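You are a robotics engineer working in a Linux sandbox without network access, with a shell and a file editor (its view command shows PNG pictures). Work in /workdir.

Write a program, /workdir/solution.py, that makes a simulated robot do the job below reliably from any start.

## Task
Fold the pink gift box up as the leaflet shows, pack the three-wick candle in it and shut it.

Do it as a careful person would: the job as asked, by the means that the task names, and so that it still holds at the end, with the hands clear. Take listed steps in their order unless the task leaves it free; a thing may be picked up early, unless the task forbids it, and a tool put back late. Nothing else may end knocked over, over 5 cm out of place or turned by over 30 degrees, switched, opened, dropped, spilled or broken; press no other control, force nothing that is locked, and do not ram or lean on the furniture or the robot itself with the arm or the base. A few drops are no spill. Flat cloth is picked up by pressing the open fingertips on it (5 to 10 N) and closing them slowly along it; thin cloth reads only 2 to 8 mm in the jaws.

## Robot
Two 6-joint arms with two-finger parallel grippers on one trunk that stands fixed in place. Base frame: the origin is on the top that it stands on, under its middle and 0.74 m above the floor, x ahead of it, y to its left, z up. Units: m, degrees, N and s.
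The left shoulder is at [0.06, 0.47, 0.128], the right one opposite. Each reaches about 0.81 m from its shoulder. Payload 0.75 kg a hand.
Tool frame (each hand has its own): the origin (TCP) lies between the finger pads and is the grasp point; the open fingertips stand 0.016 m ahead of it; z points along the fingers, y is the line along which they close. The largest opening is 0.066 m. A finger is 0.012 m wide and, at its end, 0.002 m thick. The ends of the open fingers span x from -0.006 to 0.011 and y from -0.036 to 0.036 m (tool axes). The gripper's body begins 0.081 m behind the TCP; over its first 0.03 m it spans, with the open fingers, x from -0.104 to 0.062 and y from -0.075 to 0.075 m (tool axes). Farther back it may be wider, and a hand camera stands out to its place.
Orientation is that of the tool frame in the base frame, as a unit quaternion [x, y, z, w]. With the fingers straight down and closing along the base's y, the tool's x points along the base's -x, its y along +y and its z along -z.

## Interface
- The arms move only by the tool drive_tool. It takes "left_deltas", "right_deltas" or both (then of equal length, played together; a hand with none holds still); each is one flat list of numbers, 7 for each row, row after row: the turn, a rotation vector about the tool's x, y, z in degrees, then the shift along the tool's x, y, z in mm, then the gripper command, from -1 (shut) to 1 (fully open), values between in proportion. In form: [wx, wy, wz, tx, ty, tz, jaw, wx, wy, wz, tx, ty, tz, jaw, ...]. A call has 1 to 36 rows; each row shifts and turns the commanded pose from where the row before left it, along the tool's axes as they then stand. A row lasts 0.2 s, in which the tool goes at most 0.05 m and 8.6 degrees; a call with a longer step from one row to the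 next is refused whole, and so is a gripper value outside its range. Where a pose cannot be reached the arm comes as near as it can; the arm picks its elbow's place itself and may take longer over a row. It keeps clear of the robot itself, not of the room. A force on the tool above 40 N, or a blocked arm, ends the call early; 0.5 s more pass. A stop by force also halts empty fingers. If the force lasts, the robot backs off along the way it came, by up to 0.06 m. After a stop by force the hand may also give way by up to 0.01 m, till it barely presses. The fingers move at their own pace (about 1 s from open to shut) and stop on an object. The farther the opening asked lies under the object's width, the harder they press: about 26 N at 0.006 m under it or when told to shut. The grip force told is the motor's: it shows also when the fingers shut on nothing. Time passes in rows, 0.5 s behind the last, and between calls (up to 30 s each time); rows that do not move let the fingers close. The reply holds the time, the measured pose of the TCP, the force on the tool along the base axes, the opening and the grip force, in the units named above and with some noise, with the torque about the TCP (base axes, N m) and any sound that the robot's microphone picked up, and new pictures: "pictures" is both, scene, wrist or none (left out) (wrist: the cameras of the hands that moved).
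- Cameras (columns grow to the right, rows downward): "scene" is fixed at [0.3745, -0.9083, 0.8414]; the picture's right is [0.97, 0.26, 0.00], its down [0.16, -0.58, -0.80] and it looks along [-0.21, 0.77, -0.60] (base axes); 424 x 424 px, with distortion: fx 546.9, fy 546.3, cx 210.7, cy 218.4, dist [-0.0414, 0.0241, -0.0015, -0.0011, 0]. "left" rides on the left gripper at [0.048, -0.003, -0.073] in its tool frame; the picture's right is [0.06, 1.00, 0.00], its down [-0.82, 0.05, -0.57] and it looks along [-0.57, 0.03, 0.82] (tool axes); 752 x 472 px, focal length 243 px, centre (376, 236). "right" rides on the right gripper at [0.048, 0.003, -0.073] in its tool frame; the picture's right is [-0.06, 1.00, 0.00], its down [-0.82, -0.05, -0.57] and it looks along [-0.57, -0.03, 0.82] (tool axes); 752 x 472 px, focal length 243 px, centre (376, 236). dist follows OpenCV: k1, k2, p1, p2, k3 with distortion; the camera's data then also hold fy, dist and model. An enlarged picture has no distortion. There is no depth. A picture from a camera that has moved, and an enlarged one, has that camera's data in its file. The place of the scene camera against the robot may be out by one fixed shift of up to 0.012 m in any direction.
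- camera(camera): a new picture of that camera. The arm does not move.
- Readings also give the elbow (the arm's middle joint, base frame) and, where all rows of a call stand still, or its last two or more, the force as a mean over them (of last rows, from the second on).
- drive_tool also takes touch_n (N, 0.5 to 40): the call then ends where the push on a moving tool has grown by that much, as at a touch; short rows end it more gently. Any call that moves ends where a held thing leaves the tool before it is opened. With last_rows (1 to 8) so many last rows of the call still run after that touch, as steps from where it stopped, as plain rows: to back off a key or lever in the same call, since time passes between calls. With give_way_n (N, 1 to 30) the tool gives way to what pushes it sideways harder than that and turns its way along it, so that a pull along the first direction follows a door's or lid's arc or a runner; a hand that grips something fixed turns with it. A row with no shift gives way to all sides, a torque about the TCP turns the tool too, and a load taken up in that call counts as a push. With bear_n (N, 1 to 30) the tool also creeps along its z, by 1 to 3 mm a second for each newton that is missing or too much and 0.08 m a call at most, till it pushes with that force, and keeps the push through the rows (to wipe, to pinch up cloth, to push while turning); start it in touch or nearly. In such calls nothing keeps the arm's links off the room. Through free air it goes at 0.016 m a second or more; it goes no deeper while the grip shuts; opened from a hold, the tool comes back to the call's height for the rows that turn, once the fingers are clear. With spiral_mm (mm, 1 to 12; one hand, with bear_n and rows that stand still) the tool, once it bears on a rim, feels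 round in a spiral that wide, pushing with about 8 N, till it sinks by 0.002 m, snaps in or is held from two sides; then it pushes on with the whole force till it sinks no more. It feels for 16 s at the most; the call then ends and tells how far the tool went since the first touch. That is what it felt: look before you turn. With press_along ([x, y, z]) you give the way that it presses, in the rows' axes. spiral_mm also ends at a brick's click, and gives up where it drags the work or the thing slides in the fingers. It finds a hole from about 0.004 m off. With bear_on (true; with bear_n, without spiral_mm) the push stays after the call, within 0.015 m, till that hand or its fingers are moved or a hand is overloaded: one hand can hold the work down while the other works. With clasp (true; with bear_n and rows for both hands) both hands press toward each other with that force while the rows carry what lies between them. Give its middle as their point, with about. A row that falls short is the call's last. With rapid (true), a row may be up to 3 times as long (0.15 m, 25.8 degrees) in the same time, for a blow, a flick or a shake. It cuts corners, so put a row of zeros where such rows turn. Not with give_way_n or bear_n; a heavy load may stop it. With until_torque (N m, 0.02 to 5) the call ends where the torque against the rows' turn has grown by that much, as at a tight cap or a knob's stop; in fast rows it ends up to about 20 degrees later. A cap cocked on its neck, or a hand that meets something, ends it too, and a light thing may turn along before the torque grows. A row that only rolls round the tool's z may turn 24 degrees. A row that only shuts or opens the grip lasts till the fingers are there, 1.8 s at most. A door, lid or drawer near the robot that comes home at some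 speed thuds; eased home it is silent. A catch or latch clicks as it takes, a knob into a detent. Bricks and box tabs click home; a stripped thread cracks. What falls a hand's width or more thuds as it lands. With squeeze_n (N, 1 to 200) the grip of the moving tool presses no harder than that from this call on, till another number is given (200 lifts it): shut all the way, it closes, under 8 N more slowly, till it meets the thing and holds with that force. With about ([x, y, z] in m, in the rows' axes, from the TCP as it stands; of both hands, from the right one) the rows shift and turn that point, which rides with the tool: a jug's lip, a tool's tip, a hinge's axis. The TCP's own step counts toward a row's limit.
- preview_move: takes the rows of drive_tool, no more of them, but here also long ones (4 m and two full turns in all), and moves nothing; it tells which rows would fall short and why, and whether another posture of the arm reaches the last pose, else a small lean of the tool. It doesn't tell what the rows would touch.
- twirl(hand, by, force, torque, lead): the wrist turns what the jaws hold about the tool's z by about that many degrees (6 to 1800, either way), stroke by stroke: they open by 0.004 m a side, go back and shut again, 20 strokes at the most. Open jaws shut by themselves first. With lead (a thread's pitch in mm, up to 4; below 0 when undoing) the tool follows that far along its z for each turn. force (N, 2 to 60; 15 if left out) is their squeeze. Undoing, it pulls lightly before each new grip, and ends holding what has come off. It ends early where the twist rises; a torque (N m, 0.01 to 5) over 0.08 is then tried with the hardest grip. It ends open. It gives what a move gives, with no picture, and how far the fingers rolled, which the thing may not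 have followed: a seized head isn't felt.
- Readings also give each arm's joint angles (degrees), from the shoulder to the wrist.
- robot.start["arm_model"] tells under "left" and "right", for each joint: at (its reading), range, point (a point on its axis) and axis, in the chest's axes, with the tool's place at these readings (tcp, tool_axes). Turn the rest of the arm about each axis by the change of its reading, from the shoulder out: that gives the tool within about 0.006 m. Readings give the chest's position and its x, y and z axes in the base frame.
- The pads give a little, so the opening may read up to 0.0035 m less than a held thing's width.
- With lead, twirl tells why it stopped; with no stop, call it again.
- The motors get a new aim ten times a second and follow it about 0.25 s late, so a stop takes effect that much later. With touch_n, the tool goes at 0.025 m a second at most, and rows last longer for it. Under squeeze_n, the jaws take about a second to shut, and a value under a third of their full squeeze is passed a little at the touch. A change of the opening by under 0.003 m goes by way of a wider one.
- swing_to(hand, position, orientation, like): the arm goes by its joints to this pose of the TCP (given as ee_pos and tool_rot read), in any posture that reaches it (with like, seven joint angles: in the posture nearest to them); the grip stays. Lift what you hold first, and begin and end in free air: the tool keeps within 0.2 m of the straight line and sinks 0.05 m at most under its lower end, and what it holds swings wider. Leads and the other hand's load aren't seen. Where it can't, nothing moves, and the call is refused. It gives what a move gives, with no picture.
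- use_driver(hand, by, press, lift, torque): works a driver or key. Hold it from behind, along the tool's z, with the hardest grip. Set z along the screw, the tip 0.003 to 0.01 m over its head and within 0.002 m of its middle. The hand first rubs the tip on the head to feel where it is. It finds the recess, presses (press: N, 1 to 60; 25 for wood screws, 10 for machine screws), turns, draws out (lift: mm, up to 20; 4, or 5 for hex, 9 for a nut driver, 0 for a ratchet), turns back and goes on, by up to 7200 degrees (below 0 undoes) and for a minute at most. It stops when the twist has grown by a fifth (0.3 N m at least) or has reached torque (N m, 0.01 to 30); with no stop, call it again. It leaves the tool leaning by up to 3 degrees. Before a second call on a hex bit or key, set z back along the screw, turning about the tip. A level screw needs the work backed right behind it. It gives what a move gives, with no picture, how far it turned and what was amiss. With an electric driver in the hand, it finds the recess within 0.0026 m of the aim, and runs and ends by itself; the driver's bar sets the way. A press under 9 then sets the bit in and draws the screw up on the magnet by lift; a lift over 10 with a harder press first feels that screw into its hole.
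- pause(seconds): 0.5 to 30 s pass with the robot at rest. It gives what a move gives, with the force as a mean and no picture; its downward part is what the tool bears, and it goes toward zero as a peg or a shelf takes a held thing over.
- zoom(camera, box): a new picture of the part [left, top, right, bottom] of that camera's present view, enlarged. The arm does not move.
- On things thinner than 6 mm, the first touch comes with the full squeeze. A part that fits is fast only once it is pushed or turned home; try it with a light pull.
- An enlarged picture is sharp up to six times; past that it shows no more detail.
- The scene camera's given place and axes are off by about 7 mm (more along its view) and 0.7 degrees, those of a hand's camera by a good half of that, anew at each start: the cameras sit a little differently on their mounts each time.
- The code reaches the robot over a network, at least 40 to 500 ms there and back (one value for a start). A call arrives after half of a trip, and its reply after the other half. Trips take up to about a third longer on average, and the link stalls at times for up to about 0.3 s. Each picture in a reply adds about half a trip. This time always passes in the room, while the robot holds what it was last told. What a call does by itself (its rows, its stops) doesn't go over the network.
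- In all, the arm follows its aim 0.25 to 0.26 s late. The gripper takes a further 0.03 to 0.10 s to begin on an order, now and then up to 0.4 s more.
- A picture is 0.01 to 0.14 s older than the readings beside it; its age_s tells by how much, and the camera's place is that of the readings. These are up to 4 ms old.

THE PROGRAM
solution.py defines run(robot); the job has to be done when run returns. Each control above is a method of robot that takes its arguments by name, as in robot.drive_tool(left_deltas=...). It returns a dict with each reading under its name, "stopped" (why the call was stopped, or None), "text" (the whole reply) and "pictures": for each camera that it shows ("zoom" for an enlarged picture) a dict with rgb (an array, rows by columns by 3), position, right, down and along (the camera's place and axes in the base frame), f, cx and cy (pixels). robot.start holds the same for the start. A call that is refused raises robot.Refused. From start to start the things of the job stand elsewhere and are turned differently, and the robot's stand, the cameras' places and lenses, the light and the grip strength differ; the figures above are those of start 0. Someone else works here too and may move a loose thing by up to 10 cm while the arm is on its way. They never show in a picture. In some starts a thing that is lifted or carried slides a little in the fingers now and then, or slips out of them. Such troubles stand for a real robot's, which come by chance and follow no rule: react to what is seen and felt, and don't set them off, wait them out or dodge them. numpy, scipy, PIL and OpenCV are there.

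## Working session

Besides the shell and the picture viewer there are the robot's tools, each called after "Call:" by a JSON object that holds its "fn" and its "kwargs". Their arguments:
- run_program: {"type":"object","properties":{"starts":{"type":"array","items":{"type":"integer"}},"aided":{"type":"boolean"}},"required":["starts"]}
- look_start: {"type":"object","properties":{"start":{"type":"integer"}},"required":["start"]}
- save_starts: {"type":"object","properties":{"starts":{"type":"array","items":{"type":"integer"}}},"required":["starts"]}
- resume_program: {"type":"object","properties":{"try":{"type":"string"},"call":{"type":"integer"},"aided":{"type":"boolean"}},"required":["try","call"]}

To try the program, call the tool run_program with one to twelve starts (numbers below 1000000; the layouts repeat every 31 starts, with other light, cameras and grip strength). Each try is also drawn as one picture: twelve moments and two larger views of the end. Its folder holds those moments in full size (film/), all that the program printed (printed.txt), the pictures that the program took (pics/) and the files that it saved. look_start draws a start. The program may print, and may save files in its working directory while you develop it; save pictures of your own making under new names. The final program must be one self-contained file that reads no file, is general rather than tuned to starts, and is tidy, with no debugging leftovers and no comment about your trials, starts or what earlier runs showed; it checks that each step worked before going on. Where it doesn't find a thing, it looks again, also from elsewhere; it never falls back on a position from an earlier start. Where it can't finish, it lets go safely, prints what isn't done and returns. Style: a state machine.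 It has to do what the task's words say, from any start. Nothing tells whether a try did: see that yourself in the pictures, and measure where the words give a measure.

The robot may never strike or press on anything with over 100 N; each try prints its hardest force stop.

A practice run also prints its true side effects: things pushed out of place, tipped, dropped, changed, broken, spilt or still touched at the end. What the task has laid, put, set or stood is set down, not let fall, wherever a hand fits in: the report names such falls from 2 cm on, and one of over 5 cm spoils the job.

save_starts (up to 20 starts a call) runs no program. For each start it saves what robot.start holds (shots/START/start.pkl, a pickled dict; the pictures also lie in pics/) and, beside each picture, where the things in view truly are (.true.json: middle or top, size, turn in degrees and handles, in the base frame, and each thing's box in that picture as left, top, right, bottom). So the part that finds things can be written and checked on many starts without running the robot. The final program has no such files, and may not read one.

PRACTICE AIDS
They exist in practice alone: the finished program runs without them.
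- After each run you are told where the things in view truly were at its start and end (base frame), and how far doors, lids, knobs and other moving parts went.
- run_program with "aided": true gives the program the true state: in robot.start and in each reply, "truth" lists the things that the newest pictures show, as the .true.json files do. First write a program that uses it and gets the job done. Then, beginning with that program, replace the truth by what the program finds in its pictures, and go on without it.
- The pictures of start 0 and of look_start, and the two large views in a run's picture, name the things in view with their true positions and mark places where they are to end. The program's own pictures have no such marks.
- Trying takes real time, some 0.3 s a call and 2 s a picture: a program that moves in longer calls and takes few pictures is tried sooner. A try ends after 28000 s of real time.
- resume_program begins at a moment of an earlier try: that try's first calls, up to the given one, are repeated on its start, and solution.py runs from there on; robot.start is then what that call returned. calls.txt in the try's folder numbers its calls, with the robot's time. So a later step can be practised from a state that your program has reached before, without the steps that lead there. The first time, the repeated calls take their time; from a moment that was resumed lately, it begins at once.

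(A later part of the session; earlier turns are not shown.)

```bash
cd /workdir && cat src/f_steps.py
```

```text
# ----------------------------------------------------------------------------------------- steps: the flat blank

WALLS = {'front': 1, 'back': -1}
STATION = {'front': place(172, -10, 8), 'back': place(217, -45, 48)}
BENCH = place(215, 0, 0)
TOURS = ([Aim((30, 150, 120), lean(0, 25, 90), 66), Aim((-10, 140, 105), lean(-15, 33, 55), 66),
          Aim((50, 135, 110), lean(20, 15, 120), 66), Aim((0, 135, 115), lean(3, 6, 175), 66),
          Aim((0, 140, 100), lean(-14, 25, 215), 66)],
         [Aim((40, 140, 100), lean(22, 30, 110), 66), Aim((30, 125, 90), lean(0, 5, 150), 66),
          Aim((-10, 130, 85), lean(10, 40, 190), 66), Aim((10, 120, 90), lean(-12, 15, 225), 66),
          Aim((20, 125, 100), lean(4, 30, 262), 66)])


def find_blank(rig):
    rig.rest(*sorted(HANDS, key=lambda hand: rig.now(hand).point[1]))
    middle = Box(BENCH, FLAT)
    views = rig.hand_views(HANDS) + [rig.scene_view(middle.face_points(), 200)]
    rig.believe(search_box(middle, views, 208, 180))
    rig.survey(TOURS[min(len(rig.blanks), 1)])


def survey_again(rig):
    rig.survey(TOURS[1])


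def drag_blank(rig):
    """Slides the blank to where its front wall is raised, with a fingertip on each side wall."""
    start = heading(rig.frame)
    goal = place(*STATION['front'][:2, 3], start + np.clip(heading(STATION['front']) - start, -60, 60))
    spread = np.clip(125 * np.tan(rad(start + heading(goal)) / 2), -40, 40)
    aims = {hand: Aim((spread * SIDE[hand], 125, 3), lean(20, 8), 0) for hand in HANDS}
    for hand in HANDS:
        rig.swing(hand, aims[hand].by(0, 0, 120))
    rig.confirm(RIGHT)
    rig.go_both({hand: aim.by(0, 0, 12) for hand, aim in aims.items()})
    pressed = {hand: aim.pressing(5) for hand, aim in aims.items()}
    rig.go_both(pressed, step=6)
    rig.ride(pressed, goal)
    rig.go_both({hand: aim.by(*(aim.point - rig.reached(hand).point)[:2], 0) for hand, aim in pressed.items()}, step=6)
    ends = {hand: aim.but(point=(*rig.reached(hand).point[:2], 3)) for hand, aim in aims.items()}
    rig.go_both({hand: aim.by(0, 0, 14) for hand, aim in ends.items()}, step=12)
    rig.go_both({hand: aim.by(0, 0, 120) for hand, aim in ends.items()})
    rig.look()


def straddle(pin, tilt, gap=66):
    """The inner fingertip at pin, the outer one gap farther out and raised by tilt."""
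    return Aim(pin + vec(0, cos(tilt), sin(tilt)) * gap / 2, tool_axes((0, sin(tilt), -cos(tilt)), -X), gap)


def tip_heights(rig, hand):
    """Heights of the inner and the outer fingertip."""
    aim = rig.reached(hand)
    half = aim.axes[:, 1] * np.sign(aim.axes[1, 1]) * aim.gap / 2
    return aim.point[2] - half[2], aim.point[2] + half[2]


def flip_ear(rig, wall, hand=RIGHT):
    """Pins a flat wall with one finger and turns its ear up by the edge with the other, so that it stays raised."""
    pin = vec(74 * WALLS[wall], 75, 0)
    aim = straddle(pin + 6.6 * Z, -5.7)
    rig.swing(hand, aim.by(0, 0, 70))
    rig.confirm(hand)
    rig.glide(hand, aim.by(0, 0, 7))
    rig.touch(hand, aim)
    table = tip_heights(rig, hand)[1]
    aim = straddle(pin + (table + 3) * Z, 1)
    rig.go(hand, aim.by(0, 0, 6), step=6, turn=3)
    rig.touch(hand, aim)
    pin[2] = tip_heights(rig, hand)[0]
    level, rig.table_level = deg((table + .2 - pin[2]) / 66), pin[2] - 3
    for attempt in range(2):
        if attempt:
            rig.go(hand, straddle(pin, level).by(0, 0, 40))
            rig.glide(hand, straddle(pin, level).by(0, 0, 7))
            rig.go(hand, straddle(pin, level), step=4)
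        rig.go(hand, straddle(pin, level).pressing(8), step=4, turn=1)
        rig.play({hand: [rig.placed(hand, straddle(pin, level, 60).pressing(8).but(gap=40))] * 5}, squeeze_n=4.5)
        gap = rig.arms[hand].opening
        if gap > 50:
            rig.go(hand, *(straddle(pin, tilt, gap - less).pressing(8).but(gap=40) for tilt, less in ((19, 1), (38, 3))),
                   step=3, turn=2.5)
        held, aim = rig.arms[hand].opening >= 46, rig.now(hand).pressing(0).but(gap=66)
        rig.play({hand: [rig.placed(hand, aim.by(0, 0, rise)) for rise in (0, 0, 4, 8)]}, squeeze_n=200)
        rig.go(hand, aim.drawn_back(15).by(0, 0, 18), straddle(pin + 60 * Z, 10), step=15)
        if held:
            break
    rig.look({f'{hand} {wall} ear': 20 if held else 8})


def fingertip(corner, axes, gap, side, push=(0, 0, 0)):
    """The aim at which the fingertip on the side v = side has its lowest corner there."""
    point = corner - axes[:, 1] * np.sign(axes[1, 1] * side) * gap / 2 + axes[:, 0] * 5.5 * np.clip(axes[2, 0] * 8, -1, 1)
    return Aim(point, axes, gap, push)


def poke(corner, axes, way, force=0):
    """The aim at which the shut fingertips' corner that leads along the way is there, pushing with that force."""
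    return Aim(corner - axes[:, :2] @ (np.clip(way @ axes[:, :2] * 5, -1, 1) * (5.5, 1.5)), axes, 0, force * way)


def wall_ways(wall, angle):
    """The way up a wall at this angle, and the way that it moves as it is raised farther."""
    sign = WALLS[wall]
    return vec(sign * cos(angle), 0, sin(angle)), vec(-sign * sin(angle), 0, cos(angle))


def on_ear(rig, wall, angle, gap=0, force=0):
    """The fingers astride the ear of a wall at this angle; the ear turns as the wall rises, to spare the wrist."""
    up, onward = wall_ways(wall, angle)
    ear, skew = np.interp(angle, (0, 30, 90, 135, 153), (48, 43, 0, -25, -35)), 26.5 - WALLS[wall] / 2
    along = Y * cos(ear) + onward * sin(ear)
    return Aim(vec(54 * WALLS[wall], 85, 1.5 + rig.table_level) + 24 * up + 14 * along,
               tool_axes(-along * cos(skew) - up * sin(skew), -up), gap).pressing(force)


def raise_wall(rig, wall, hand=RIGHT):
    """Takes a wall by its raised ear and folds it well past upright, so that it springs back to about upright."""
    other, pinch = OTHER[hand], on_ear(rig, wall, 0)

    def under(v, height):
        return fingertip(vec(78 * WALLS[wall], v, rig.table_level + height), pinch.axes, 32, 1)

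    rig.swing(hand, under(150, 45), wrist_up=True)
    pin = Aim((5, 0, 4), slant(70, 25, -150 if wall == 'front' else -125), 0)
    rig.swing(other, pin.by(10, 30, 120))
    rig.glide(other, pin.by(0, 0, 60), pin.by(0, 0, 10))
    rig.go(other, pin, pin.pressing(7), step=6)
    rig.confirm(hand)
    rig.glide(hand, under(150, 6))
    rig.go(hand, under(142, 2), under(120, 2.5), pinch.but(gap=20), step=5)
    rig.go(hand, pinch, step=10)
    rig.lift_off(other, 90, (40, 160, 40))
    if rig.arms[hand].opening < .8:
        raise Trouble(f'the ear of the {wall} wall is not between the fingers')
    rig.go(hand, *(on_ear(rig, wall, angle, force=2) for angle in (15, 30, 45, 60, 75, 90, 105, 120, 130)),
           on_ear(rig, wall, 138, force=4), step=6, turn=4)
    if wall == 'back' and rig.arms[hand].opening > .8:
        return press_back_wall(rig, hand)
    rig.go(hand, *(on_ear(rig, wall, angle, force=force) for angle, force in ((142, 5), (135, 3), (110, 2), (88, 2))),
           step=8, turn=5)
    aim = on_ear(rig, wall, 88, gap=30)
    rig.go(hand, aim, aim.drawn_back(40), aim.drawn_back(45).by(0, 0, 60), step=12)
    rig.look({wall: 75, f'{hand} {wall} ear': 0, f'{other} {wall} ear': 0})


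def press_back_wall(rig, hand):
    """Presses the back wall, which this hand holds folded over, on down with both hands, and lets it come back."""
    other = OTHER[hand]
    axes = {hand: lean(-10, 24, 250), other: lean(-6, 16, 205)}

    def on_wall(angle, axes, force=0, off=0):
        up, onward = wall_ways('back', angle)
        return poke(vec(-54, 48, 1.5) + 45 * up - onward * (1.5 + off), axes, onward).pressing(force)

    def following(angle):
        return lean(np.interp(angle, (95, 150), (-33, -10)), np.interp(angle, (95, 150), (0, 24)), 250)

    rig.swing(other, on_wall(136, axes[other]).by(20, 60, 100))
    rig.glide(other, on_wall(136, axes[other], off=12))
    rig.go(other, on_wall(138, axes[other], 3), step=5)
    aim = rig.now(hand).pressing(0).but(gap=24)
    rig.go(hand, aim, aim.drawn_back(35), aim.drawn_back(45).by(0, 0, 60), step=12)
    rig.swing(hand, on_wall(138, axes[hand]).by(-20, 50, 100))
    rig.glide(hand, on_wall(138, axes[hand], off=10))
    for angle, force in ((150, 6), (164, 11), (150, 3)):
        rig.go_both({each: on_wall(angle, axes[each], force) for each in HANDS}, step=4)
    rig.lift_off(other, 80, (110, 120, 40))
    rig.go(hand, *(on_wall(angle, following(angle), 1) for angle in (135, 120, 105)), on_wall(92, following(92)),
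           on_wall(85, following(85), off=12), step=8)
    aim = on_wall(85, following(85), off=20)
    rig.go(hand, aim.by(0, 10, 30), aim.by(-10, 130, 50).but(axes=lean(-15, 0, 250)),
           aim.by(80, 170, 70).but(axes=lean(0, 10, 250)))
    rig.look({'back': 87, f'{hand} back ear': -14, f'{other} back ear': -14})


# ---------------------------------------------------------------------------------------- steps: ears and sides

def let_go(rig):
    hand, rig.holder = rig.holder, None
    if hand:
        aim = rig.now(hand).pressing(0)
        loose = aim.but(gap=30).by(4, 0, 0)
        rig.go(hand, aim, loose, loose.drawn_back(60).by(4, 0, 0), loose.drawn_back(100).by(30, 50, 0), step=20)
        rig.rest(hand)


def hold(rig, hand, goal=BENCH):
    """Takes the front wall in this hand, slides the box to the goal by it, and holds it down there."""
    late = rig.packed
    grip = Aim((54, 20, 34), lean(0, 6, 270), 0) if late else Aim((54, 38, 29.5), lean(0, 25, 270), 0)
    if rig.holder != hand:
        let_go(rig)
        out = 28 * cos(rig.box.angles['front'])
        astride = grip.by(out, 0, 0).but(gap=28 if late else 44)
        rig.swing(hand, astride.drawn_back(100))
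        rig.confirm(hand)
        rig.glide(hand, astride.drawn_back(40), astride)
        rig.go(hand, grip.by(out / 2, 0, 0), step=14)
        if rig.arms[hand].opening < .8:
            raise Trouble('the front wall is not between the fingers')
        rig.holder = hand
    elif late or apart(rig.frame, goal) < 15:
        return
    if not late:
        rig.ride({hand: grip}, goal)
    rig.go(hand, grip.by(0, 0, -1).pressing(6), step=4)
    rig.look({'front': 90})


def apart(frame, other):
    """By about how much the box's walls stand elsewhere in one frame than in the other."""
    return norm(offset(frame, other) * (1, 1, 0, 0, 0, 2))


def slide_to_back_station(rig):
    """Slides the box to where its lid clears the robot's trunk as the back wall rises."""
    hold(rig, RIGHT, STATION['back'])
    let_go(rig)
    rig.look({'front': 75})


def fold_ear(rig, hand, wall):
    """Pushes an ear in, well past its place, and lets it come back."""
    hold(rig, OTHER[hand])
    up, inward = wall_ways(wall, rig.box.angles[wall])

    def behind(angle, force=0, reach=34, off=5):
        def at(*values):
            return np.interp(angle, (-35, 0, 75, 150), values)

        axes = (lean(at(24, 20, 5, -10), at(15, 15, 22, 14)) if wall == 'front' else
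                lean(at(2, 8, 24, 33), at(40, 38, 31, 20), at(235, 220, 203, 180)))
        back = Y * sin(angle) - inward * cos(angle)
        return Aim(vec(54 * WALLS[wall], 85, 1.5) + 22 * up + reach * (Y * cos(angle) + inward * sin(angle)) + off * back,
                   axes, 0, -force * back * (1, 1, 0))

    rig.swing(hand, Aim((60, 160, 110), lean(20, 15), 0))
    if wall == 'front':
        rig.glide(hand, behind(-35, 0, 38, 20).by(0, 0, 60), behind(-35, 0, 38, 15))
    else:
        rig.glide(hand, behind(0, 0, 78, 22).by(60, 0, 30), behind(0, 0, 76, 22).by(0, 0, 10), behind(-35, 0, 70, 12),
                  behind(-35, 0, 40, 12))
    rig.work(hand, *(behind(angle, .7) for angle in (-30, 0, 30, 60, 90, 115, 135, 150 if wall == 'front' else 160)), step=9)
    rig.work(hand, behind(120), behind(90), behind(80, off=22), step=14)
    rig.go(hand, behind(80, off=40).by(0, 0, 50), behind(80, off=70).by(20, 0, 90))
    rig.look({f'{hand} {wall} ear': 85, wall: rig.box.angles[wall]})


def right_back_wall(rig, hand):
    """Pushes the back wall upright by the lid's wing."""
    hold(rig, OTHER[hand])
    angle, axes = rig.box.angles['back'], lean(0, 45, 200)
    start = Aim((-79 - 105 * cos(angle), 106, 105 * sin(angle)), axes, 0)
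    rig.swing(hand, Aim((0, 200, 120), axes, 0))
    rig.glide(hand, start.by(0, 60, 0), start)
    rig.work(hand, Aim((-55, 106, 105), axes, 0, .3 * X), Aim((-25, 106, 103), axes, 0, .7 * X))
    rig.work(hand, Aim((-70, 106, 105), axes, 0))
    rig.go(hand, Aim((-70, 165, 115), axes, 0), Aim((0, 200, 120), axes, 0))
    rig.look({'back': 87, f'{hand} wing': 15, 'lid': 2})


def on_side(outer, top, inner, reach, force=0, gap=50, side=-1, along=0):
    """A fingertip on the back of a side's inner wall, so far from its crease, with the three creases at these angles."""
    angle = outer + top + inner
    corner = vec(np.interp(angle, (0, 120), (22, 8)),
                 88.3 + 53 * cos(outer) + 6.8 * cos(outer + top) + reach * cos(angle) + 2 * sin(angle),
                 1.5 + 53 * sin(outer) + 6.8 * sin(outer + top) + reach * sin(angle) - 2 * cos(angle))
    axes = lean(np.interp(angle, (30, 100, 160), (10, 20, 14)),
                np.interp(angle, (40, 80, 120, 180, 235), (45, 40, 22, 12, 0)))
    return fingertip(corner, axes, gap, side,
                     force * vec(0, -sin(angle), cos(angle)) + along * vec(0, cos(angle), sin(angle)))


def side_creases(hand, *angles):
    return dict(zip((f'{hand} outer', f'{hand} top', f'{hand} inner'), angles))


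def raise_side(rig, hand):
    """Tips the box by its front wall to get a finger under a side, and folds that side up and over."""
    other = OTHER[hand]
    hold(rig, other)
    lift, shift = (20, 0) if rig.box.angles[f'{other} outer'] > 80 else (30, -4)
    grip = rig.now(other)

    def scoop(angle, depth, rise):
        axes = on_side(angle, 0, 0, 0).axes
        return fingertip(vec(22, 88.3 + 110 * cos(angle), 110 * sin(angle) + rise) + axes[:, 2] * depth, axes, 50, 1)

    def tipped(share):
        return grip.by(shift * share, 0, (lift + 1) * share).pressing(6 * (share < .15))

    start = scoop(0, 19, 16)
    rig.swing(hand, start.by(0, 28, 90))
    rig.glide(hand, start.by(0, 28, 4))
    rig.go(other, tipped(1), step=8)
    rig.go(hand, start, step=6)
    way = rig.path(hand, [scoop(8, 18, 12), scoop(16, 17, 7), scoop(24, 16, 2), scoop(32, 15, 0)], 6, 4)
    rig.play({hand: way, other: [rig.placed(other, tipped(share)) for share in np.linspace(1, 0, len(way) + 1)[1:]]})
    rig.work(hand, *(on_side(*stage, gap=40, side=1) for stage in (
        (45, 4, 4, 32, 1), (65, 5, 5, 33, 1), (86, 8, 7, 34, 1), (90, 25, 9, 35, 2), (90, 55, 9, 36, 2))), step=6)
    rig.work(hand, *(on_side(*stage, gap=40, side=1) for stage in ((85, 35, 3, 38), (60, 25, 0, 42), (40, 18, 0, 66))),
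             step=14)
    rig.go(hand, rig.now(hand).by(0, 30, 40))
    rig.look(side_creases(hand, 47, 22, 2))


def roll_side(rig, hand):
    """Rolls a raised side's inner wall over the ears and squeezes it down against the outer wall."""
    hold(rig, OTHER[hand])
    outer, top = (rig.box.angles[f'{hand} {part}'] for part in ('outer', 'top'))
    start = on_side(min(outer, 60) - 15, min(top, 30) - 4, 0, 66)
    rig.swing(hand, start.by(0, 20, 50))
    rig.glide(hand, start)
    rig.work(hand, on_side(min(outer, 60) - 5, min(top, 30) - 2, 0, 34), *(on_side(*stage) for stage in (
        (60, 35, 3, 32, 1), (86, 50, 6, 33, 1), (90, 70, 10, 35, 2), (90, 90, 12, 37, 2, 48), (90, 90, 30, 39, 2, 44))), step=6)
    for inner, gap in ((48, 37), (64, 28), (76, 20), (90, 10), (90, 0)):
        rig.go(hand, on_side(90, 90, inner, 40, 2 * cos(inner), max(gap, 12), along=2 * sin(inner)).but(gap=gap), step=5)
    aim = rig.now(hand).pressing(0).but(gap=40)
    rig.go(hand, aim, aim.by(0, 0, 90), aim.by(20, 70, 110), step=14)
    rig.look({**side_creases(hand, 90, 78, 102), 'back': 86})


def seat_side(rig, hand):
    """Presses on a side's ridge until its tabs click into the floor."""
    aim = Aim((8, 82.5, 57), lean(16, 0, 270), 0)
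    if rig.holder == hand:
        let_go(rig)
    rig.swing(hand, aim.by(25, 30, 70))
    rig.confirm(hand)
    rig.glide(hand, aim.by(0, 0, 10))
    rig.heard = ''
    for force in (5, 10):
        rig.go(hand, aim.pressing(force), step=4)
    rig.lift_off(hand, 50, (30, 60, 30))
    if 'click' in rig.heard:
        rig.seated.add(hand)
    rig.look(side_creases(hand, 90, 90, 90))


# ------------------------------------------------------------------------------------------- steps: the candle

CANDLE_RIM = oblong(CANDLE[0], CANDLE[1], 12)[0]
WORK_AREA = vec((-99, 100), (50, 120), (90, 220), (140, 222), (150, 300), (200, 340), (400, 340), (400, -370),
                (140, -370), (120, -285), (50, -280), (-99, -150))
ON_TABLE = (20, 20, 1.5, .7, .7, 10)


def find_candle(rig, near=None):
    """Finds the candle on the table, with a hand's camera from one place after another."""
    spots = [(130, 280 * SIDE[hand]) for hand in HANDS] + [(200, 150), (200, -150), (60, 200), (60, -200)]
    for x, y in ([near[:2, 3]] if near is not None else []) + spots:
        hand, rig.frame = LEFT if y > 0 else RIGHT, np.eye(4)
        rig.rest(OTHER[hand])
        rig.swing(hand, Aim((max(x, 100) + 60, np.clip(abs(y), 200, 260), 150), lean(10, 0, 0), 66))
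        around = pose(origin=(x, y, CANDLE[2]))
        views = rig.hand_views([hand]) + [rig.scene_view(carry(around, CANDLE_RIM), 150)]
        rig.frame = rig.box.frame
        rig.candle = align_candle(search_candle(around, views, 168), views, ON_TABLE)
        if rig.candle is not None:
            return
    raise Trouble('the candle is not to be seen')


def grip_place(hand, top):
    """Place and turn of a candle with this top; of its two turns, the one that is easier on the hand's wrist."""
    x, y = top[:2, 3]
    easy = deg(np.arctan2(SHOULDER[hand][1] - y, SHOULDER[hand][0] - x)) - 90 * SIDE[hand]
    return vec(x, y, easy + (heading(top) - easy + 90) % 180 - 90)


def take_candle(rig):
    """Grips the candle across its middle and lifts it a little; gives the hand."""
    hand = LEFT if rig.candle[1, 3] > 0 else RIGHT
    for _ in range(4):
        seen = rig.candle
        rig.frame = place(*grip_place(hand, seen))
        grip = Aim((0, 0, seen[2, 3] - 18), lean(0, 0, 90), 66)
        rig.swing(hand, grip.by(0, 0, 120))
        rig.glide(hand, grip.by(0, 0, 55))
        views = rig.hand_views([hand])
        rig.candle = align_candle(search_candle(seen, views, 16), views, ON_TABLE)
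        if rig.candle is None or norm(offset(rig.candle, seen)[:2]) > 12:
            rig.go(hand, grip.by(0, 0, 130))
            find_candle(rig, seen)
            continue
        turn = heading(rig.frame)
        rig.frame = place(*rig.candle[:2, 3], turn + (heading(rig.candle) - turn + 90) % 180 - 90)
        rig.glide(hand, grip.by(0, 0, 30), grip)
        rig.go(hand, grip.but(gap=0), step=40)
        if abs(rig.arms[hand].opening - CANDLE[1] + 2) < 5:
            rig.go(hand, grip.but(gap=0).by(0, 0, 12), step=6)
            return hand
        rig.go(hand, grip, grip.by(0, 0, 130))
        find_candle(rig, seen)
    raise Trouble('the candle could not be gripped')


def distance_to(outline, points):
    """The least distance of the points from the outline; below zero inside it."""
    return -max(cv2.pointPolygonTest(outline.astype('f4'), (float(x), float(y)), True) for x, y in points[:, :2])


def room_for(rig, frame):
    """How far a candle there would be from where the blank is yet to slide, and from where the hands work later."""
    rim, start = carry(frame, CANDLE_RIM), rig.box.frame
    way = [nudged(start, offset(STATION['front'], start) * share) for share in np.linspace(0, 1, 5)]
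    swept = np.vstack([carry(each, RIM[::6]) for each in way])
    return norm(swept[:, None, :2] - np.vstack([rim, frame[None, :3, 3]])[:, :2], axis=2).min(), distance_to(WORK_AREA, rim)


def candle_in_the_way(rig):
    from_blank, from_work = room_for(rig, rig.candle)
    return from_blank < 14 if len(rig.blanks) < 2 and not at_station(rig, 'front') else from_work < 0


def at_station(rig, wall):
    return apart(rig.box.frame, STATION[wall]) < 18


def park_candle(rig):
    """Sets the candle down clear of the blank and, if it can be, of the work."""
    shoulder = SHOULDER[LEFT if rig.candle[1, 3] > 0 else RIGHT]

    def merit(frame):
        rim = carry(frame, CANDLE_RIM)
        reach = norm(frame[:2, 3] - shoulder[:2])
        if reach < 165 or norm(rim[:, :2] - shoulder[:2], axis=1).min() < 118 or not -50 < rim[:, 0].min() < rim[:, 0].max() < 265:
            return -np.inf
        from_blank, from_work = room_for(rig, frame)
        return 20 * min(from_blank, 24) + 2 * np.clip(from_work, -60, 20) + min(reach, 215)

    spot = max(places_around(place(110, shoulder[1] * .7, 0), 140, 20, 75, 30), key=merit)
    hand = take_candle(rig)
    carried = rig.now(hand)
    start, end = vec(*rig.frame[:2, 3], heading(rig.frame)), grip_place(hand, spot)
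    for goal in ((start + end) / 2, end):
        rig.ride({hand: carried}, place(*goal))
    down = carried.but(point=(0, 0, 15))
    rig.go(hand, down, step=4)
    rig.go(hand, down.but(gap=66), down.but(gap=66).by(0, 0, 120), step=20)
    find_candle(rig, spot)
    rig.look()


def pack_candle(rig):
    """Sets the candle down in the middle of the box, leaning the hand clear of the lid."""
    let_go(rig)
    find_candle(rig, rig.candle)
    hand = take_candle(rig)
    rig.go(hand, rig.now(hand).by(0, 0, 66), step=14)
    rig.frame = rig.box.frame
    inside = Aim((0, 0, 23), lean(8, 0, 90), 0)
    rig.go(hand, inside.by(30, 190, 72), inside.by(25, 0, 68), step=14, turn=5)
    if rig.arms[hand].opening < CANDLE[1] - 8:
        raise Trouble('the candle has slipped out of the fingers')
    rig.go(hand, inside.by(0, 0, 62), inside.by(0, 0, 10), step=14, turn=5)
    rig.go(hand, inside.by(0, 0, -1), step=4)
    inside = inside.but(gap=59)
    rig.go(hand, inside, step=20)
    rig.go(hand, inside.by(4, 0, 30), inside.by(20, 0, 70), step=14)
    views = rig.hand_views([hand])
    rig.go(hand, inside.by(40, 150, 110))
    rig.candle = align_candle(search_candle(nudged(rig.frame, np.r_[0, 0, CANDLE[2] + 3, 0, 0, 0]), views, 32), views, ON_TABLE)
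    rig.packed = rig.candle is not None
    rig.look({'lid': 0})


# ---------------------------------------------------------------------------------------------- steps: the lid

def lid_frame(rig, tip=0):
    """Takes aims written for an upright lid to the lid as it is, tipped forward by so much."""
    lid = NAMES.index('lid')
    return (folded({**FLAT, 'back': min(rig.box.angles['back'], 90), 'lid': tip})[lid]
            @ inverse(folded({**FLAT, 'back': 90})[lid]))


def on_wing(angle, reach=33, off=0):
    """One fingertip behind a wing at this angle, the other behind the lid."""
    tip = vec(-54 + reach * sin(angle) - (2 + off) * cos(angle), 77 + reach * cos(angle) + (2 + off) * sin(angle), 100)
    gap = np.interp(angle, (0, 90, 180), (16, 6, 3)) + max(0, tip[0] + 54)
    return Aim(tip - X * gap / 2, lean(0, np.interp(angle, (0, 150), (34, 54)), 270), gap)


def overfold_wing(rig, hand, last):
    """Rolls a wing over toward the lid as far as the last angle, while the other hand holds the box."""
    hold(rig, OTHER[hand])
    lid = lid_frame(rig, rig.box.angles['lid'])
    start = on_wing(min(rig.box.angles[f'{hand} wing'], 0), 36, 22).within(lid)
    rig.swing(hand, start.by(70, 70, 40))
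    rig.glide(hand, start.by(0, 60, 15), start)
    rig.work(hand, *(on_wing(angle).within(lid).but(push=2 * vec(cos(angle), -sin(angle), 0) * (angle < 120))
                     for angle in (0, 25, 50, 75, 95, 115, 135, last)))
    return lid


def leave_wing(rig, hand, lid):
    rig.go(hand, *(aim.within(lid) for aim in (on_wing(150, 31), on_wing(130, 36), on_wing(100, 38), on_wing(90, 38, 14))),
           step=10)
    rig.go(hand, on_wing(90, 38, 40).within(lid).by(0, 10, 25), on_wing(90, 38, 60).within(lid).by(60, 20, 40))


def fold_wing(rig, hand):
    leave_wing(rig, hand, overfold_wing(rig, hand, 160))
    rig.look({f'{hand} wing': 92, 'lid': 2})


def on_tuck(angle, turn, reach=30, off=0):
    """One fingertip on the tuck flap of an upright lid, the other behind the lid, the hand turned by so much."""
    tip = vec(-54 + reach * sin(angle) - (1.5 + off) * cos(angle), 8, 159.2 + reach * cos(angle) + (1.5 + off) * sin(angle))
    across = vec(cos(turn), 0, -sin(turn))
    gap = max(16, (tip[0] + 55.5) / across[0] + np.interp(angle, (80, 110), (5, 0)))
    return Aim(tip - across * gap / 2, rot(Y * rad(turn)) @ lean(0, 18, 90), gap)


def shut_lid(rig, hand):
    """Folds the tuck flap while the other hand holds the lid by its folded wing, and lowers the lid into the box."""
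    other = OTHER[hand]
    flat = on_wing(178).but(gap=0)
    rig.go(other, flat.within(overfold_wing(rig, other, 155)), step=6)
    let_go(rig)
    if rig.arms[other].opening < 3.5:
        raise Trouble('the lid and its wing are not between the fingers')
    lid = lid_frame(rig, 15)
    rig.go(other, flat.within(lid), step=6, turn=3)
    rig.box = rig.box.bent({'lid': 15, f'{other} wing': 178})
    start = on_tuck(0, -15, 36, 14).within(lid)
    rig.swing(hand, start.by(40, 110, 50))
    rig.glide(hand, start.by(0, 40, 40), start)
    rig.go(hand, *(on_tuck(*stage).within(lid) for stage in (
        (0, -15, 35), (25, -15, 34), (50, -18, 33), (75, -24, 32), (95, -30, 31), (110, -34, 30))), step=7)
    leave_wing(rig, other, lid)
    rig.go(hand, *(on_tuck(110, -36).within(lid_frame(rig, tip)) for tip in (30, 45, 55, 64, 70, 74)), step=7, turn=3)
    aim = rig.now(hand)
    aim = aim.by(*8 * aim.axes[:, 1] * np.sign(aim.axes[0, 1])).but(gap=aim.gap + 16)
    rig.go(hand, aim, aim.by(0, 0, 45), step=12)
    press_lid(rig, hand)


def press_lid(rig, hand):
    def on_lid(angle, force=0, off=0):
        down = vec(cos(angle), 0, -sin(angle))
        return poke(vec(-54 + 90 * sin(angle), 0, 54.5 + 90 * cos(angle)) - (1.5 + off) * down, lean(0, 15, 200), down, force)

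    rig.glide(hand, on_lid(65, off=25))
    rig.go(hand, on_lid(72, 1), on_lid(82, 3), on_lid(92, 6), step=5)
    rig.lift_off(hand, 60, (0, 120, 40))
    rig.look({'lid': 90, 'tuck': 100, f'{OTHER[hand]} wing': 100})
```

```bash
cd /workdir && cat src/z_debug.py dev/mkd.py dev/mk2.sh dev/an.py dev/sm.py dev/tr.sh; cat dev/dry2.py
```

```text
# ==DEBUG==
import pickle, time, sys, traceback, base64
LOG = open('log.txt', 'w')
REC = open('rec.pkl', 'wb')
SNAP = open('snaps.pkl', 'wb')
OPT = dict(truth=False, stop=None, state=None, film=())
TN = {'front wall': 'front', 'back wall': 'back', 'lid': 'lid', 'tuck flap': 'tuck'}
for _a, _b in (('right', 'left'), ('left', 'right')):
    for _c, _d in (('front ear', 'front ear'), ('back ear', 'back ear'), ('lid wing', 'wing'), ('outer wall', 'outer'), ('wall top', 'top'), ('inner wall', 'inner')):
        TN[_a + ' ' + _c] = _b + ' ' + _d
class D: n = 0; t = 0; ang = {}; box = candle = None; g = None; fresh = {}; step = ''
def log(*a): print(f'[{D.n} {D.t:.0f}s]', *a, file=LOG, flush=True)
def short(k): return ''.join(w[0].upper() if w in HANDS else w[0] if len(k.split()) == 3 and w != 'ear' else w[:3] for w in k.split())
def angs(a, ref=None, lim=3): return ' '.join(f'{short(k)}={a[k]:.0f}' for k in a if abs(a[k] - (ref or FLAT)[k]) > lim)
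def xyh(F): return np.round([*F[:2, 3], heading(F)], 1).tolist()
def tplace(t): return place(*np.array(t['centre'][:2]) * 1000, t['yaw'] - 90) if t else np.eye(4)
def take_truth(r):
    for t in r.get('truth') or ():
        k = t['name'].replace('pink gift box ', '')
        if k in TN: D.ang[TN[k]] = t['now']; D.fresh[TN[k]] = D.n
        elif k == 'pink gift box': D.box = t
        elif 'candle' in k: D.candle = t
_call = Mover.call
def call(g, control, **k):
    if control == 'drive_tool' and 'pictures' not in k and any(f in D.step for f in OPT['film']): k['pictures'] = 'scene'; film = True
    else: film = False
    D.n += 1
    r = _call(g, control, **k); D.t = r.get('t', D.t); before = dict(D.ang); take_truth(r)
    for c, p in (r.get('pictures') or {}).items(): p['file'] = f'{D.n:03d}_{c}'
    if r['stopped']: log('   STOP', sys._getframe(2).f_code.co_name, r['stopped'][:120])
    for line in r['text'].split('\n'):
        if 'heard' in line: log('  ', line[:100])
    if control in ('drive_tool', 'swing_to'):
        f = sys._getframe(1)
        while f and ('rig' not in f.f_locals or f.f_code.co_name[0] == '<'): f = f.f_back
        at = f and f'{f.f_code.co_name}:{f.f_lineno}'; moved = [h for h in HANDS if h + '_deltas' in k or k.get('hand') == h]
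        pickle.dump(dict(kind='move', n=D.n, at=at, ang=dict(D.ang), tbox=D.box, tcandle=D.candle, frame=g.box and g.box.frame, hands={h: (a.tool(a.q), a.opening) for h, a in g.arms.items()}), REC)
        if control == 'drive_tool':
            box = xyh(tplace(D.box)); shifted = norm(np.subtract(box, getattr(D, 'lastbox', box))) > 1.9; D.lastbox = box
            log('     .', at, angs(D.ang, {**FLAT, **before}, 1.4), f'box{box}' if shifted else '', *[f"| {h[0]} g{g.arms[h].opening:.0f} e{(g.reached(h).point - g.now(h).point).round().astype(int).tolist()} F{np.round(r[h + '_ft_force']).astype(int).tolist()}".replace(', ', ',') for h in moved])
    return r
Mover.call = call
_vinit = View.__init__
def vinit(v, picture, camera, slack): _vinit(v, picture, camera, slack); v.file = picture.get('file', '000_scene'); v.first = camera.copy()
View.__init__ = vinit
def record(kind, views, **k):
    g = D.g
    pickle.dump(dict(kind=kind, n=D.n, step=D.step, views=[(v.file, v.first, v.slack[::3], v.focal, v.centre + .5) for v in views], ang=dict(D.ang), fresh=dict(D.fresh), tbox=D.box, tcandle=D.candle,
                     candle=g.candle, packed=g.packed, holder=g.holder, hands={h: (a.tool(a.q), a.opening) for h, a in g.arms.items()}, **k), REC); REC.flush()
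_track = track
def track(box, views, unsure, *a, **k):
    t0 = time.process_time(); prior = box
    if OPT['truth'] and D.ang:
        found = _track(box.bent({n: v for n, v in D.ang.items() if D.fresh[n] >= D.n - 1}), views, (), *a, **k)
        if found and D.box and (norm(offset(found.frame, tplace(D.box))[:2]) > 16 or abs(offset(found.frame, tplace(D.box))[5]) > 5): found = None
        if found: found = found.bent({n: v for n, v in D.ang.items() if D.fresh[n] >= D.n - 1})
    else: found = _track(box, views, unsure, *a, **k)
    record('track', views, frame=prior.frame, angles=dict(prior.angles), unsure=list(unsure), found=found and (found.frame, found.angles))
    log('  track', len(views), 'prior', xyh(prior.frame), 'got', found and xyh(found.frame), 'true', xyh(tplace(D.box)), f'cpu {time.process_time() - t0:.1f}',
        '\n        true', angs(D.ang, {**FLAT, **getattr(D, 'told', {})}, 1.5), '| off', found and D.ang and angs({n: found.angles[n] - D.ang[n] for n in D.ang}, None, 3))
    D.told = dict(D.ang)
    return found
_alc = align_candle
def align_candle(top, views, *a, **k):
    found = _alc(top, views, *a, **k); record('candle', views, frame=top, found=found)
    log('  candle', 'got', found is not None and xyh(found), found is not None and round(found[2, 3]), 'true', D.candle and (xyh(tplace(D.candle)), D.candle['centre'][2], D.candle['tilt']))
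    return found
_cal = Rig.calibrate
def calibrate(g, sightings, blanks):
    out = _cal(g, sightings, blanks)
    log('  calib', len(sightings), out[1].astype(int), xyh(out[0][-1]), 'true', xyh(tplace(D.box)), *[f'{h[0]} {deg(a.bias).round(1)} {a.shift.round(1)}' for h, a in g.arms.items()])
    return out
Rig.calibrate = calibrate
_next = next_step
def next_step(g):
    s = _next(g); D.step = ' '.join([s[0].__name__, *map(str, s[1:])]) if s else 'end'; log('==', D.step)
    st = {k: v for k, v in vars(g).items() if k not in ('robot', 'overview', 'arms', 'box', 'sightings')}
    st.update(arms={h: {**vars(a), 'aim': vars(a.aim)} for h, a in g.arms.items()}, box=g.box and vars(g.box), sightings=[vars(x) for x in g.sightings],
              over=(g.overview.camera, g.overview.focal, g.overview.centre), n=D.n, ang=D.ang, fresh=D.fresh, step=D.step)
    pickle.dump(st, SNAP); SNAP.flush()
    if s and OPT['stop'] and OPT['stop'] in D.step: return None
    return s
_rinit = Rig.__init__
def rinit(g, robot):
    D.g = g
    if not OPT['state']:
        _rinit(g, robot); take_truth(robot.start); log('start', xyh(tplace(D.box)), 'candle', xyh(tplace(D.candle)), 'scene', g.given_scene[:3, 3].round()); return
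    st = pickle.loads(base64.b64decode(OPT['state'])); D.n, D.ang, D.fresh = st.pop('n'), st.pop('ang'), st.pop('fresh'); st.pop('step')
    camera, focal, centre = st.pop('over'); g.overview = View(dict(rgb=np.zeros((424, 424, 3), 'u1'), f=focal, cx=centre[0] + .5, cy=centre[1] + .5), camera, (0, 0))
    vars(g).update(st); g.robot = robot; g.box = g.box and Box(**g.box); g.sightings = [Sighting(**x) for x in g.sightings]
    for h, v in list(g.arms.items()):
        a = g.arms[h] = Arm.__new__(Arm); vars(a).update(v); a.aim = Aim(**a.aim)
    for k, v in OPT.get('attrs', {}).items(): vars(g).setdefault(k, v)
Rig.__init__ = rinit
_print = print
def print(*a, **k):
    if 'file' not in k: log('PRINT', *a)
    else: _print(*a, **k)
_run = run
def run(robot):
    try: _run(robot)
    except Exception: log('CRASH', traceback.format_exc())
    log('finished', angs(D.ang))
"mkd.py key=value ... [from=TRY:STEPTEXT[:k]] : debug build"
import sys,pickle,base64,glob,subprocess
subprocess.run(['/workdir/dev/mk2.sh','z_debug.py']); opt={}
for a in sys.argv[1:]:
    k,v=a.split('=',1)
    if k=='from':
        t,n=v.split(':'); d=glob.glob(f'/workdir/runs/{t}*')[0]; f=open(d+'/snaps.pkl','rb'); S={}
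        while True:
            try: x=pickle.load(f); S[x['n']]=x
            except EOFError: break
        x=S[int(n)]; opt['state']=base64.b64encode(pickle.dumps(x)); print(d.split('/')[-1],x['n'],x['step'])
    else: opt[k]=v.split(',') if k=='film' else eval(v) if k=='attrs' else v
open('/workdir/solution.py','a').write(f'OPT.update({opt!r})\n')
#!/bin/bash
# mk2.sh [extra files] : solution.py from src
cd /workdir/src; cat a_base.py b_box.py c_vision.py c_track.py d_rig.py e_look.py f_steps.py g_main.py "$@" > ../solution.py; python3 -m py_compile ../solution.py
"an.py RUN 'regex of place' crease... : table of true angles after the calls made there"
import sys,glob,pickle,re
def recs(d):
    f=open(d+'/rec.pkl','rb')
    while True:
        try: yield pickle.load(f)
        except Exception: return
if __name__=='__main__':
  for d in sorted(glob.glob(f'/workdir/runs/{sys.argv[1]}_start*')):
    print(d.split('start')[-1].rjust(4),' '.join(f"{r['n']}:"+'/'.join(f"{r['ang'].get(k.replace('_',' '),-99):.0f}" for k in sys.argv[3:]) for r in recs(d) if r['kind']=='move' and re.search(sys.argv[2],r['at'] or '')))
"sm.py RUN [starts]: one-line-per-step summary"
import sys,glob,re
for d in sorted(glob.glob(f'/workdir/runs/{sys.argv[1]}_start*')):
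    if sys.argv[2:] and d.split('start')[-1] not in sys.argv[2:]: continue
    print('#####',d.split('/')[-1]); out=[]
    for l in open(d+'/log.txt'):
        m=re.match(r'\[(\d+) (\d+)s\] (.*)',l)
        if not m: continue
        t=m[3].strip()
        if t.startswith('=='): out.append(f'{m[1]}:'+t[3:].replace('left','L').replace('right ','R ').replace(' right',' R').replace('front','f').replace('back','b').replace(' ','.'))
        elif t.startswith('PRINT'): out.append('<<'+t[6:].split(' - ')[-1][:60]+'>>')
        elif t.startswith('STOP'): out.append(f'!{m[1]}'+('held' if 'left the' in t else 'force' if 'force' in t else 'blocked'))
        elif 'heard' in t: out.append('('+t.split(':')[-1].strip()+')')
        elif t.startswith(('CRASH','finished')): out.append(t)
    print(' '.join(out))
#!/bin/bash
# tr.sh RUN START FROM TO
awk -v a=$3 -v b=$4 '/^\[/{n=substr($1,2)+0} n>=a&&n<=b' /workdir/runs/$1_start$2/log.txt | sed 's/  */ /g; s/^\[\([0-9]*\) [0-9]*s\]/\1/; s/\.0,/,/g; s/\.0\]/]/g; s/ cpu [0-9.]*//' | grep -v "^ true *| off *$" | cut -c1-${5:-170}
"""dry run of solution.py with ideal vision: python3 dry2.py START [call numbers to draw] [v]"""
import sys,os,itertools,pickle,json
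exec(open('/workdir/solution.py').read().split('# ==DEBUG==')[0])
from scipy.spatial import ConvexHull
LO=rad([-175,-104,2,-175,-105,-175]); HI=rad([175,70,178,175,126,175])
def bx(x,y,z): return np.array(list(itertools.product(x,y,z)),float)
def pieces(g):
    P={'rail':bx((-17,20),(-75,75),(-73,-100)),'cam':bx((20,62),(-12,12),(-71,-92)),'motor':bx((-38,28),(-30,30),(-100,-132)),
       'd405':np.array([(x,y,z) for y in(-25,25) for x,z in((-102,-95),(-113,-118),(-72,-138),(-38,-132),(-38,-114),(-58,-114))],float),'wrist':bx((-40,20),(-32,32),(-132,-220))}
    for s in(1,-1): P['f+' if s>0 else 'f-']=np.vstack([bx(x,(s*(g/2+a),s*(g/2+b)),(z,)) for x,a,b,z in(((-1,10),0,1.5,16),((-19,20),5,24,-36),((-25,28),7,26,-52),((-18,20),7,26,-73))])
    return P
_c={}
def model(g):
    g=round(g)
    if g not in _c:
        o={}
        for k,V in pieces(g).items():
            H=ConvexHull(V); E={tuple(sorted((t[i],t[i-1]))) for t in H.simplices for i in range(3)}
            S=np.vstack([np.linspace(V[a],V[b],int(norm(V[a]-V[b])/10)+2) for a,b in E]); o[k]=(V,H.equations,S,H.simplices)
        _c[g]=o
    return _c[g]
def fill(line):
    c=np.array(line,'f4'); lo=c.min(0); hi=c.max(0); G=[p for p in itertools.product(np.arange(lo[0],hi[0],6),np.arange(lo[1],hi[1],6)) if cv2.pointPolygonTest(c,(float(p[0]),float(p[1])),False)>0]
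    E=np.vstack([np.linspace(a,b,int(norm(a-b)/4)+2) for a,b in zip(c,np.roll(c,1,0))]); Q=np.vstack([E]+([G] if G else [])); return np.c_[Q,np.full(len(Q),1.5)]
PTS={k:fill(v[3]) for k,v in PANELS.items()}
CPT=np.array([(u,v,z) for u in np.linspace(-26,26,6) for v in np.linspace(-62,62,13) for z in(0,-17)])
def dist(eq,P): return (P@eq[:,:3].T+eq[:,3]).max(1).min()
def draw(st,box,views=((0,20),(90,10),(0,90)),c=(0,0,70),sc=.8,n=480):
    tris=[]; F=box.frame
    for k,T in zip(NAMES,folded(box.angles)): tris.append((carry(T,np.c_[PANELS[k][3],np.full(len(PANELS[k][3]),1.5)]),(230,150,170)))
    tris.append((carry(inverse(F)@W_.candle,bx((-26,26),(-62,62),(0,))[[0,1,3,2]]),(250,250,200)))
    tris.append((carry(inverse(F),[(50*cos(a),50*sin(a),25) for a in range(0,360,30)]),(90,90,90)))
    for h,(T,g) in st.items():
        for k,(V,eq,S,sx) in model(g).items():
            W=carry(inverse(F)@T,V); tris+=[(W[t],(90,140,220) if h==LEFT else (110,200,110)) for t in sx]
    out=[]
    for az,el in views:
        d=np.array([cos(az)*cos(el),sin(az)*cos(el),sin(el)]); r=np.array([-sin(az),cos(az),0]); up=np.cross(d,r); im=np.full((n,n,3),255,'u1'); zb=np.full((n,n),-1e9); YY,XX=np.mgrid[:n,:n]
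        for W,col in tris:
            Q=np.c_[(W-c)@r*sc+n/2,n/2-(W-c)@up*sc,W@d]; m=np.zeros((n,n),'u1'); cv2.fillPoly(m,[Q[:,:2].round().astype('i4')],1); m=m>0
            if not m.any(): continue
            a=np.linalg.lstsq(np.c_[Q[:,:2],np.ones(len(Q))],Q[:,2],rcond=None)[0]; z=np.clip(a[0]*XX[m]+a[1]*YY[m]+a[2],Q[:,2].min(),Q[:,2].max()); N=np.linalg.svd(W-W.mean(0))[2][2]
            ok=z>zb[m]; ys,xs=YY[m][ok],XX[m][ok]; zb[ys,xs]=z[ok]; im[ys,xs]=np.array(col)*(.5+.5*abs(N@unit(d+up*.7+r*.4)))
        out.append(im)
    return np.hstack(out)
class World: pass
W_=World()
class Fake:
    class Refused(Exception): pass
    def __init__(s,k):
        s.start=pickle.load(open(f'/workdir/shots/{k}/start.pkl','rb')); s.n=0; s.ims=[]; s.t=0
        for t in json.load(open(f'/workdir/shots/{k}/pics/000_scene.true.json'))['things']:
            if t['name']=='pink gift box': W_.box=place(*np.array(t['centre'][:2])*1000,t['yaw']-90)
            if 'candle' in t['name']: W_.candle=pose(origin=(0,0,34))@place(*np.array(t['centre'][:2])*1000,t['yaw']-90)
        W_.held=None
def where():
    f=sys._getframe(2); o=[]
    while f and f.f_code.co_name!='run':
        if 'rig' in f.f_locals and f.f_code.co_name[0]!='<': o.append(f'{f.f_code.co_name}:{f.f_lineno}')
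        f=f.f_back
    return '>'.join(o[::-1])
def report(bad,kind):
    if bad: print(f'#{fake.n} {kind} {where()}',' '.join(f'{k}={v:.0f}' for k,v in sorted(bad.items(),key=lambda x:x[1])[:4]))
def thebox(g): return Box(W_.box,g.box.angles if g.box else FLAT)
def against(g,h,T,gap,note,lim,P=None):
    B=thebox(g).panels()
    for k,p in enumerate(NAMES):
        Q=carry(inverse(T)@B[k],PTS[p])
        for k,(V,eq,S,_) in model(gap).items(): note(f'{h[0]}:{k}/{p}',dist(eq,Q)-1.5,lim)
def room(h,T,gap,note,lim,fingers):
    for k,(V,eq,S,_) in model(gap).items():
        W=carry(T,S); note(f'{h[0]}:{k}/mast',(np.hypot(W[:,0],W[:,1])-np.where(W[:,2]<90,55,30)).min(),20)
        for hh in HANDS: note(f'{h[0]}:{k}/base',np.maximum(norm(W[:,:2]-SHOULDER[hh][:2],axis=1)-np.where(W[:,2]<12,100,np.where(W[:,2]<85,66,55)),W[:,2]-200).min(),10)
        if 'zone' in sys.argv and len(G0[0].blanks)>1 and 'candle' not in where(): ZONE.append(W[W[:,2]<46])
        if fingers or k[0]!='f': note(f'{h[0]}:{k}/table',W[:,2].min(),lim)
        if W_.held!=h and not any(n in where() for n in('take_candle','park_candle','pack_candle')): note(f'{h[0]}:{k}/candle',dist(eq,carry(inverse(T)@W_.candle,CPT)),8)
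def between(T,G,note,lim):
    D=inverse(T[LEFT])@T[RIGHT]
    if norm(D[:3,3])<380:
        for a,(_,eq,_,_) in model(G[LEFT]).items():
            for b,(_,_,S,_) in model(G[RIGHT]).items(): note(f'L{a}/R{b}',dist(eq,carry(D,S)),lim)
def noter():
    bad={}
    def note(k,v,lim):
        if v<lim: bad[k]=min(v,bad.get(k,1e9))
    return bad,note
def limits(h,q,note):
    for j in range(6): note(f'{h[0]}:lim{j+1}',deg(min(q[j]-LO[j],HI[j]-q[j])),8)
    note(h[0]+':elbow',-deg(q[2]),-150); note(h[0]+':straight',deg(q[2]),40); note(h[0]+':sing',abs(deg(q[4])),12)
def sync(g,h):
    a=g.arms[h]; a.q=a.goal; a.reading=a.command; gap=a.aim.gap
    a.opening=59 if gap==40 and 'flip_ear' in where() else max(gap,2)
    if gap<1 and 'shut_lid' in where(): a.opening=5
    tool=a.tool(a.q)
    if gap<1 and 'take_candle' in where() and W_.held is None: W_.held=h; W_.rel=inverse(tool)@W_.candle
    if W_.held==h:
        W_.candle=tool@W_.rel
        if gap<1: a.opening=50
        else: W_.held=None
def show(g):
    if str(fake.n) in sys.argv[2:]: fake.ims.append(draw({h:(a.tool(a.q),a.aim.gap) for h,a in g.arms.items()},thebox(g)))
def call(g,control,**k):
    if control=='drive_tool': fake.t+=.2*max(len(k.get(h+'_deltas',[]))/7 for h in HANDS)+.9
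    else: fake.t+=2.5
    g.heard='click'
    return {'text':'','stopped':None,'pictures':{}}
Mover.call=call
_swing=Mover.swing
def swing(g,h,aim,**k):
    a=g.arms[h].q; _swing(g,h,aim,**k); b=g.arms[h].goal; fake.n+=1; bad,note=noter(); o=OTHER[h]; gap=g.arms[h].aim.gap; limits(h,b,note)
    bad.pop(h[0]+':sing',0)
    for t in np.linspace(0,1,14):
        T=forward(h,a+(b-a)*t); against(g,h,T,gap,note,14); room(h,T,gap,note,20,True); between({h:T,o:forward(o,g.arms[o].q)},{h:gap,o:g.arms[o].aim.gap},note,20)
    sync(g,h); report(bad,'SWING'); show(g)
    if 'q' in sys.argv: print('   swing',fake.n,where(),h,deg(b).round())
Mover.swing=swing
_play=Mover.play
def play(g,ways,free=False,**kw):
    n=max(len(w) for w in ways.values()); bad,note=noter(); qa={h:a.goal for h,a in g.arms.items()}; fake.n+=1; riding=sys._getframe(1).f_code.co_name=='ride' and W_.held is None
    if riding: W_.box=g.frame
    for i in range(n):
        A={h:ways[h][min(i,len(ways[h])-1)] if h in ways else g.arms[h].aim for h in HANDS}; T={h:A[h].tool() for h in HANDS}
        for h in ways:
            q=nearest_posture(h,T[h],qa[h]); note(h[0]+':jump',-deg(abs(q-qa[h]).max()),-16); qa[h]=q; limits(h,q,note)
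            room(h,T[h],A[h].gap,note,12,False)
            if W_.held==h:
                C=T[h]@W_.rel; B=thebox(g).panels(); eq=ConvexHull(bx((-26,26),(-62,62),(0,-34))).equations
                for k,p in enumerate(NAMES[1:],1):
                    if B[k][2,2]<.99: note(f'candle/{p}',dist(eq,carry(inverse(C)@B[k],PTS[p]))-1.5,8)
        between(T,{h:A[h].gap for h in HANDS},note,15)
        if free and i<n-1:
            for h in ways: against(g,h,T[h],A[h].gap,note,2)
        if i==n-1:
            B=thebox(g).panels()
            for h in ways:
                for k,p in enumerate(NAMES):
                    Q=carry(inverse(T[h])@B[k],PTS[p])
                    for k,(V,eq,S,_) in model(A[h].gap).items():
                        if k[0]!='f': note(f'{h[0]}:{k}/{p}',dist(eq,Q)-1.5,8)
    r=_play(g,ways,**kw)
    for h in ways: sync(g,h)
    report(bad,'move'); show(g)
    if 'q' in sys.argv: print('   play',fake.n,where(),*[(h,deg(qa[h]).round()) for h in ways])
    return r
Mover.play=play
Rig.hand_views=lambda g,hands:[]
Rig.hand_pictures=lambda g,hands:{h:None for h in hands}
Rig.scene_view=lambda g,*a,**k:None
def survey(g,tour):
    x,y=g.box.frame[:2,3]; g.frame=place(np.clip(x,200,240),np.clip(y,-60,60),0)
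    for aim in tour: g.go_both({h:aim for h in HANDS},step=35,free=True)
    g.rest(*HANDS); g.blanks.append(W_.box); g.believe(Box(W_.box,g.box.angles))
Rig.survey=survey
search_box=lambda box,*a:Box(W_.box,box.angles)
def track(box,views,unsure,*a,**k): fake.t+=3; return Box(W_.box,box.angles)
search_candle=align_candle=lambda *a,**k:W_.candle
if os.path.exists('/workdir/dev/dry_extra.py'): exec(open('/workdir/dev/dry_extra.py').read())
_next=next_step
ZONE=[];G0=[0]
def next_step(g,*a):
    G0[0]=g
    if len(g.blanks)>1: P=thebox(g).face_points(); ZONE.append(P[P[:,2]<46])
    s=_next(g,*a)
    if s and 's' in sys.argv: print('--',s[0].__name__,*s[1:],'t',round(fake.t))
    if s and 'early' in sys.argv and s[0] is flip_ear: return None
    return s
if __name__=='__main__':
    fake=Fake(int(sys.argv[1])); run(fake); print('calls',fake.n,'time',round(fake.t))
    if fake.ims: cv2.imwrite('/workdir/pics/m1.png',np.vstack(fake.ims)[...,::-1])
    if 'zone' in sys.argv:
        P=np.vstack(ZONE)
        for x in range(-100,400,20):
            Q=P[(P[:,0]>=x)&(P[:,0]<x+20)]
            if len(Q): print(x,Q[:,1].min().round(),Q[:,1].max().round())
```

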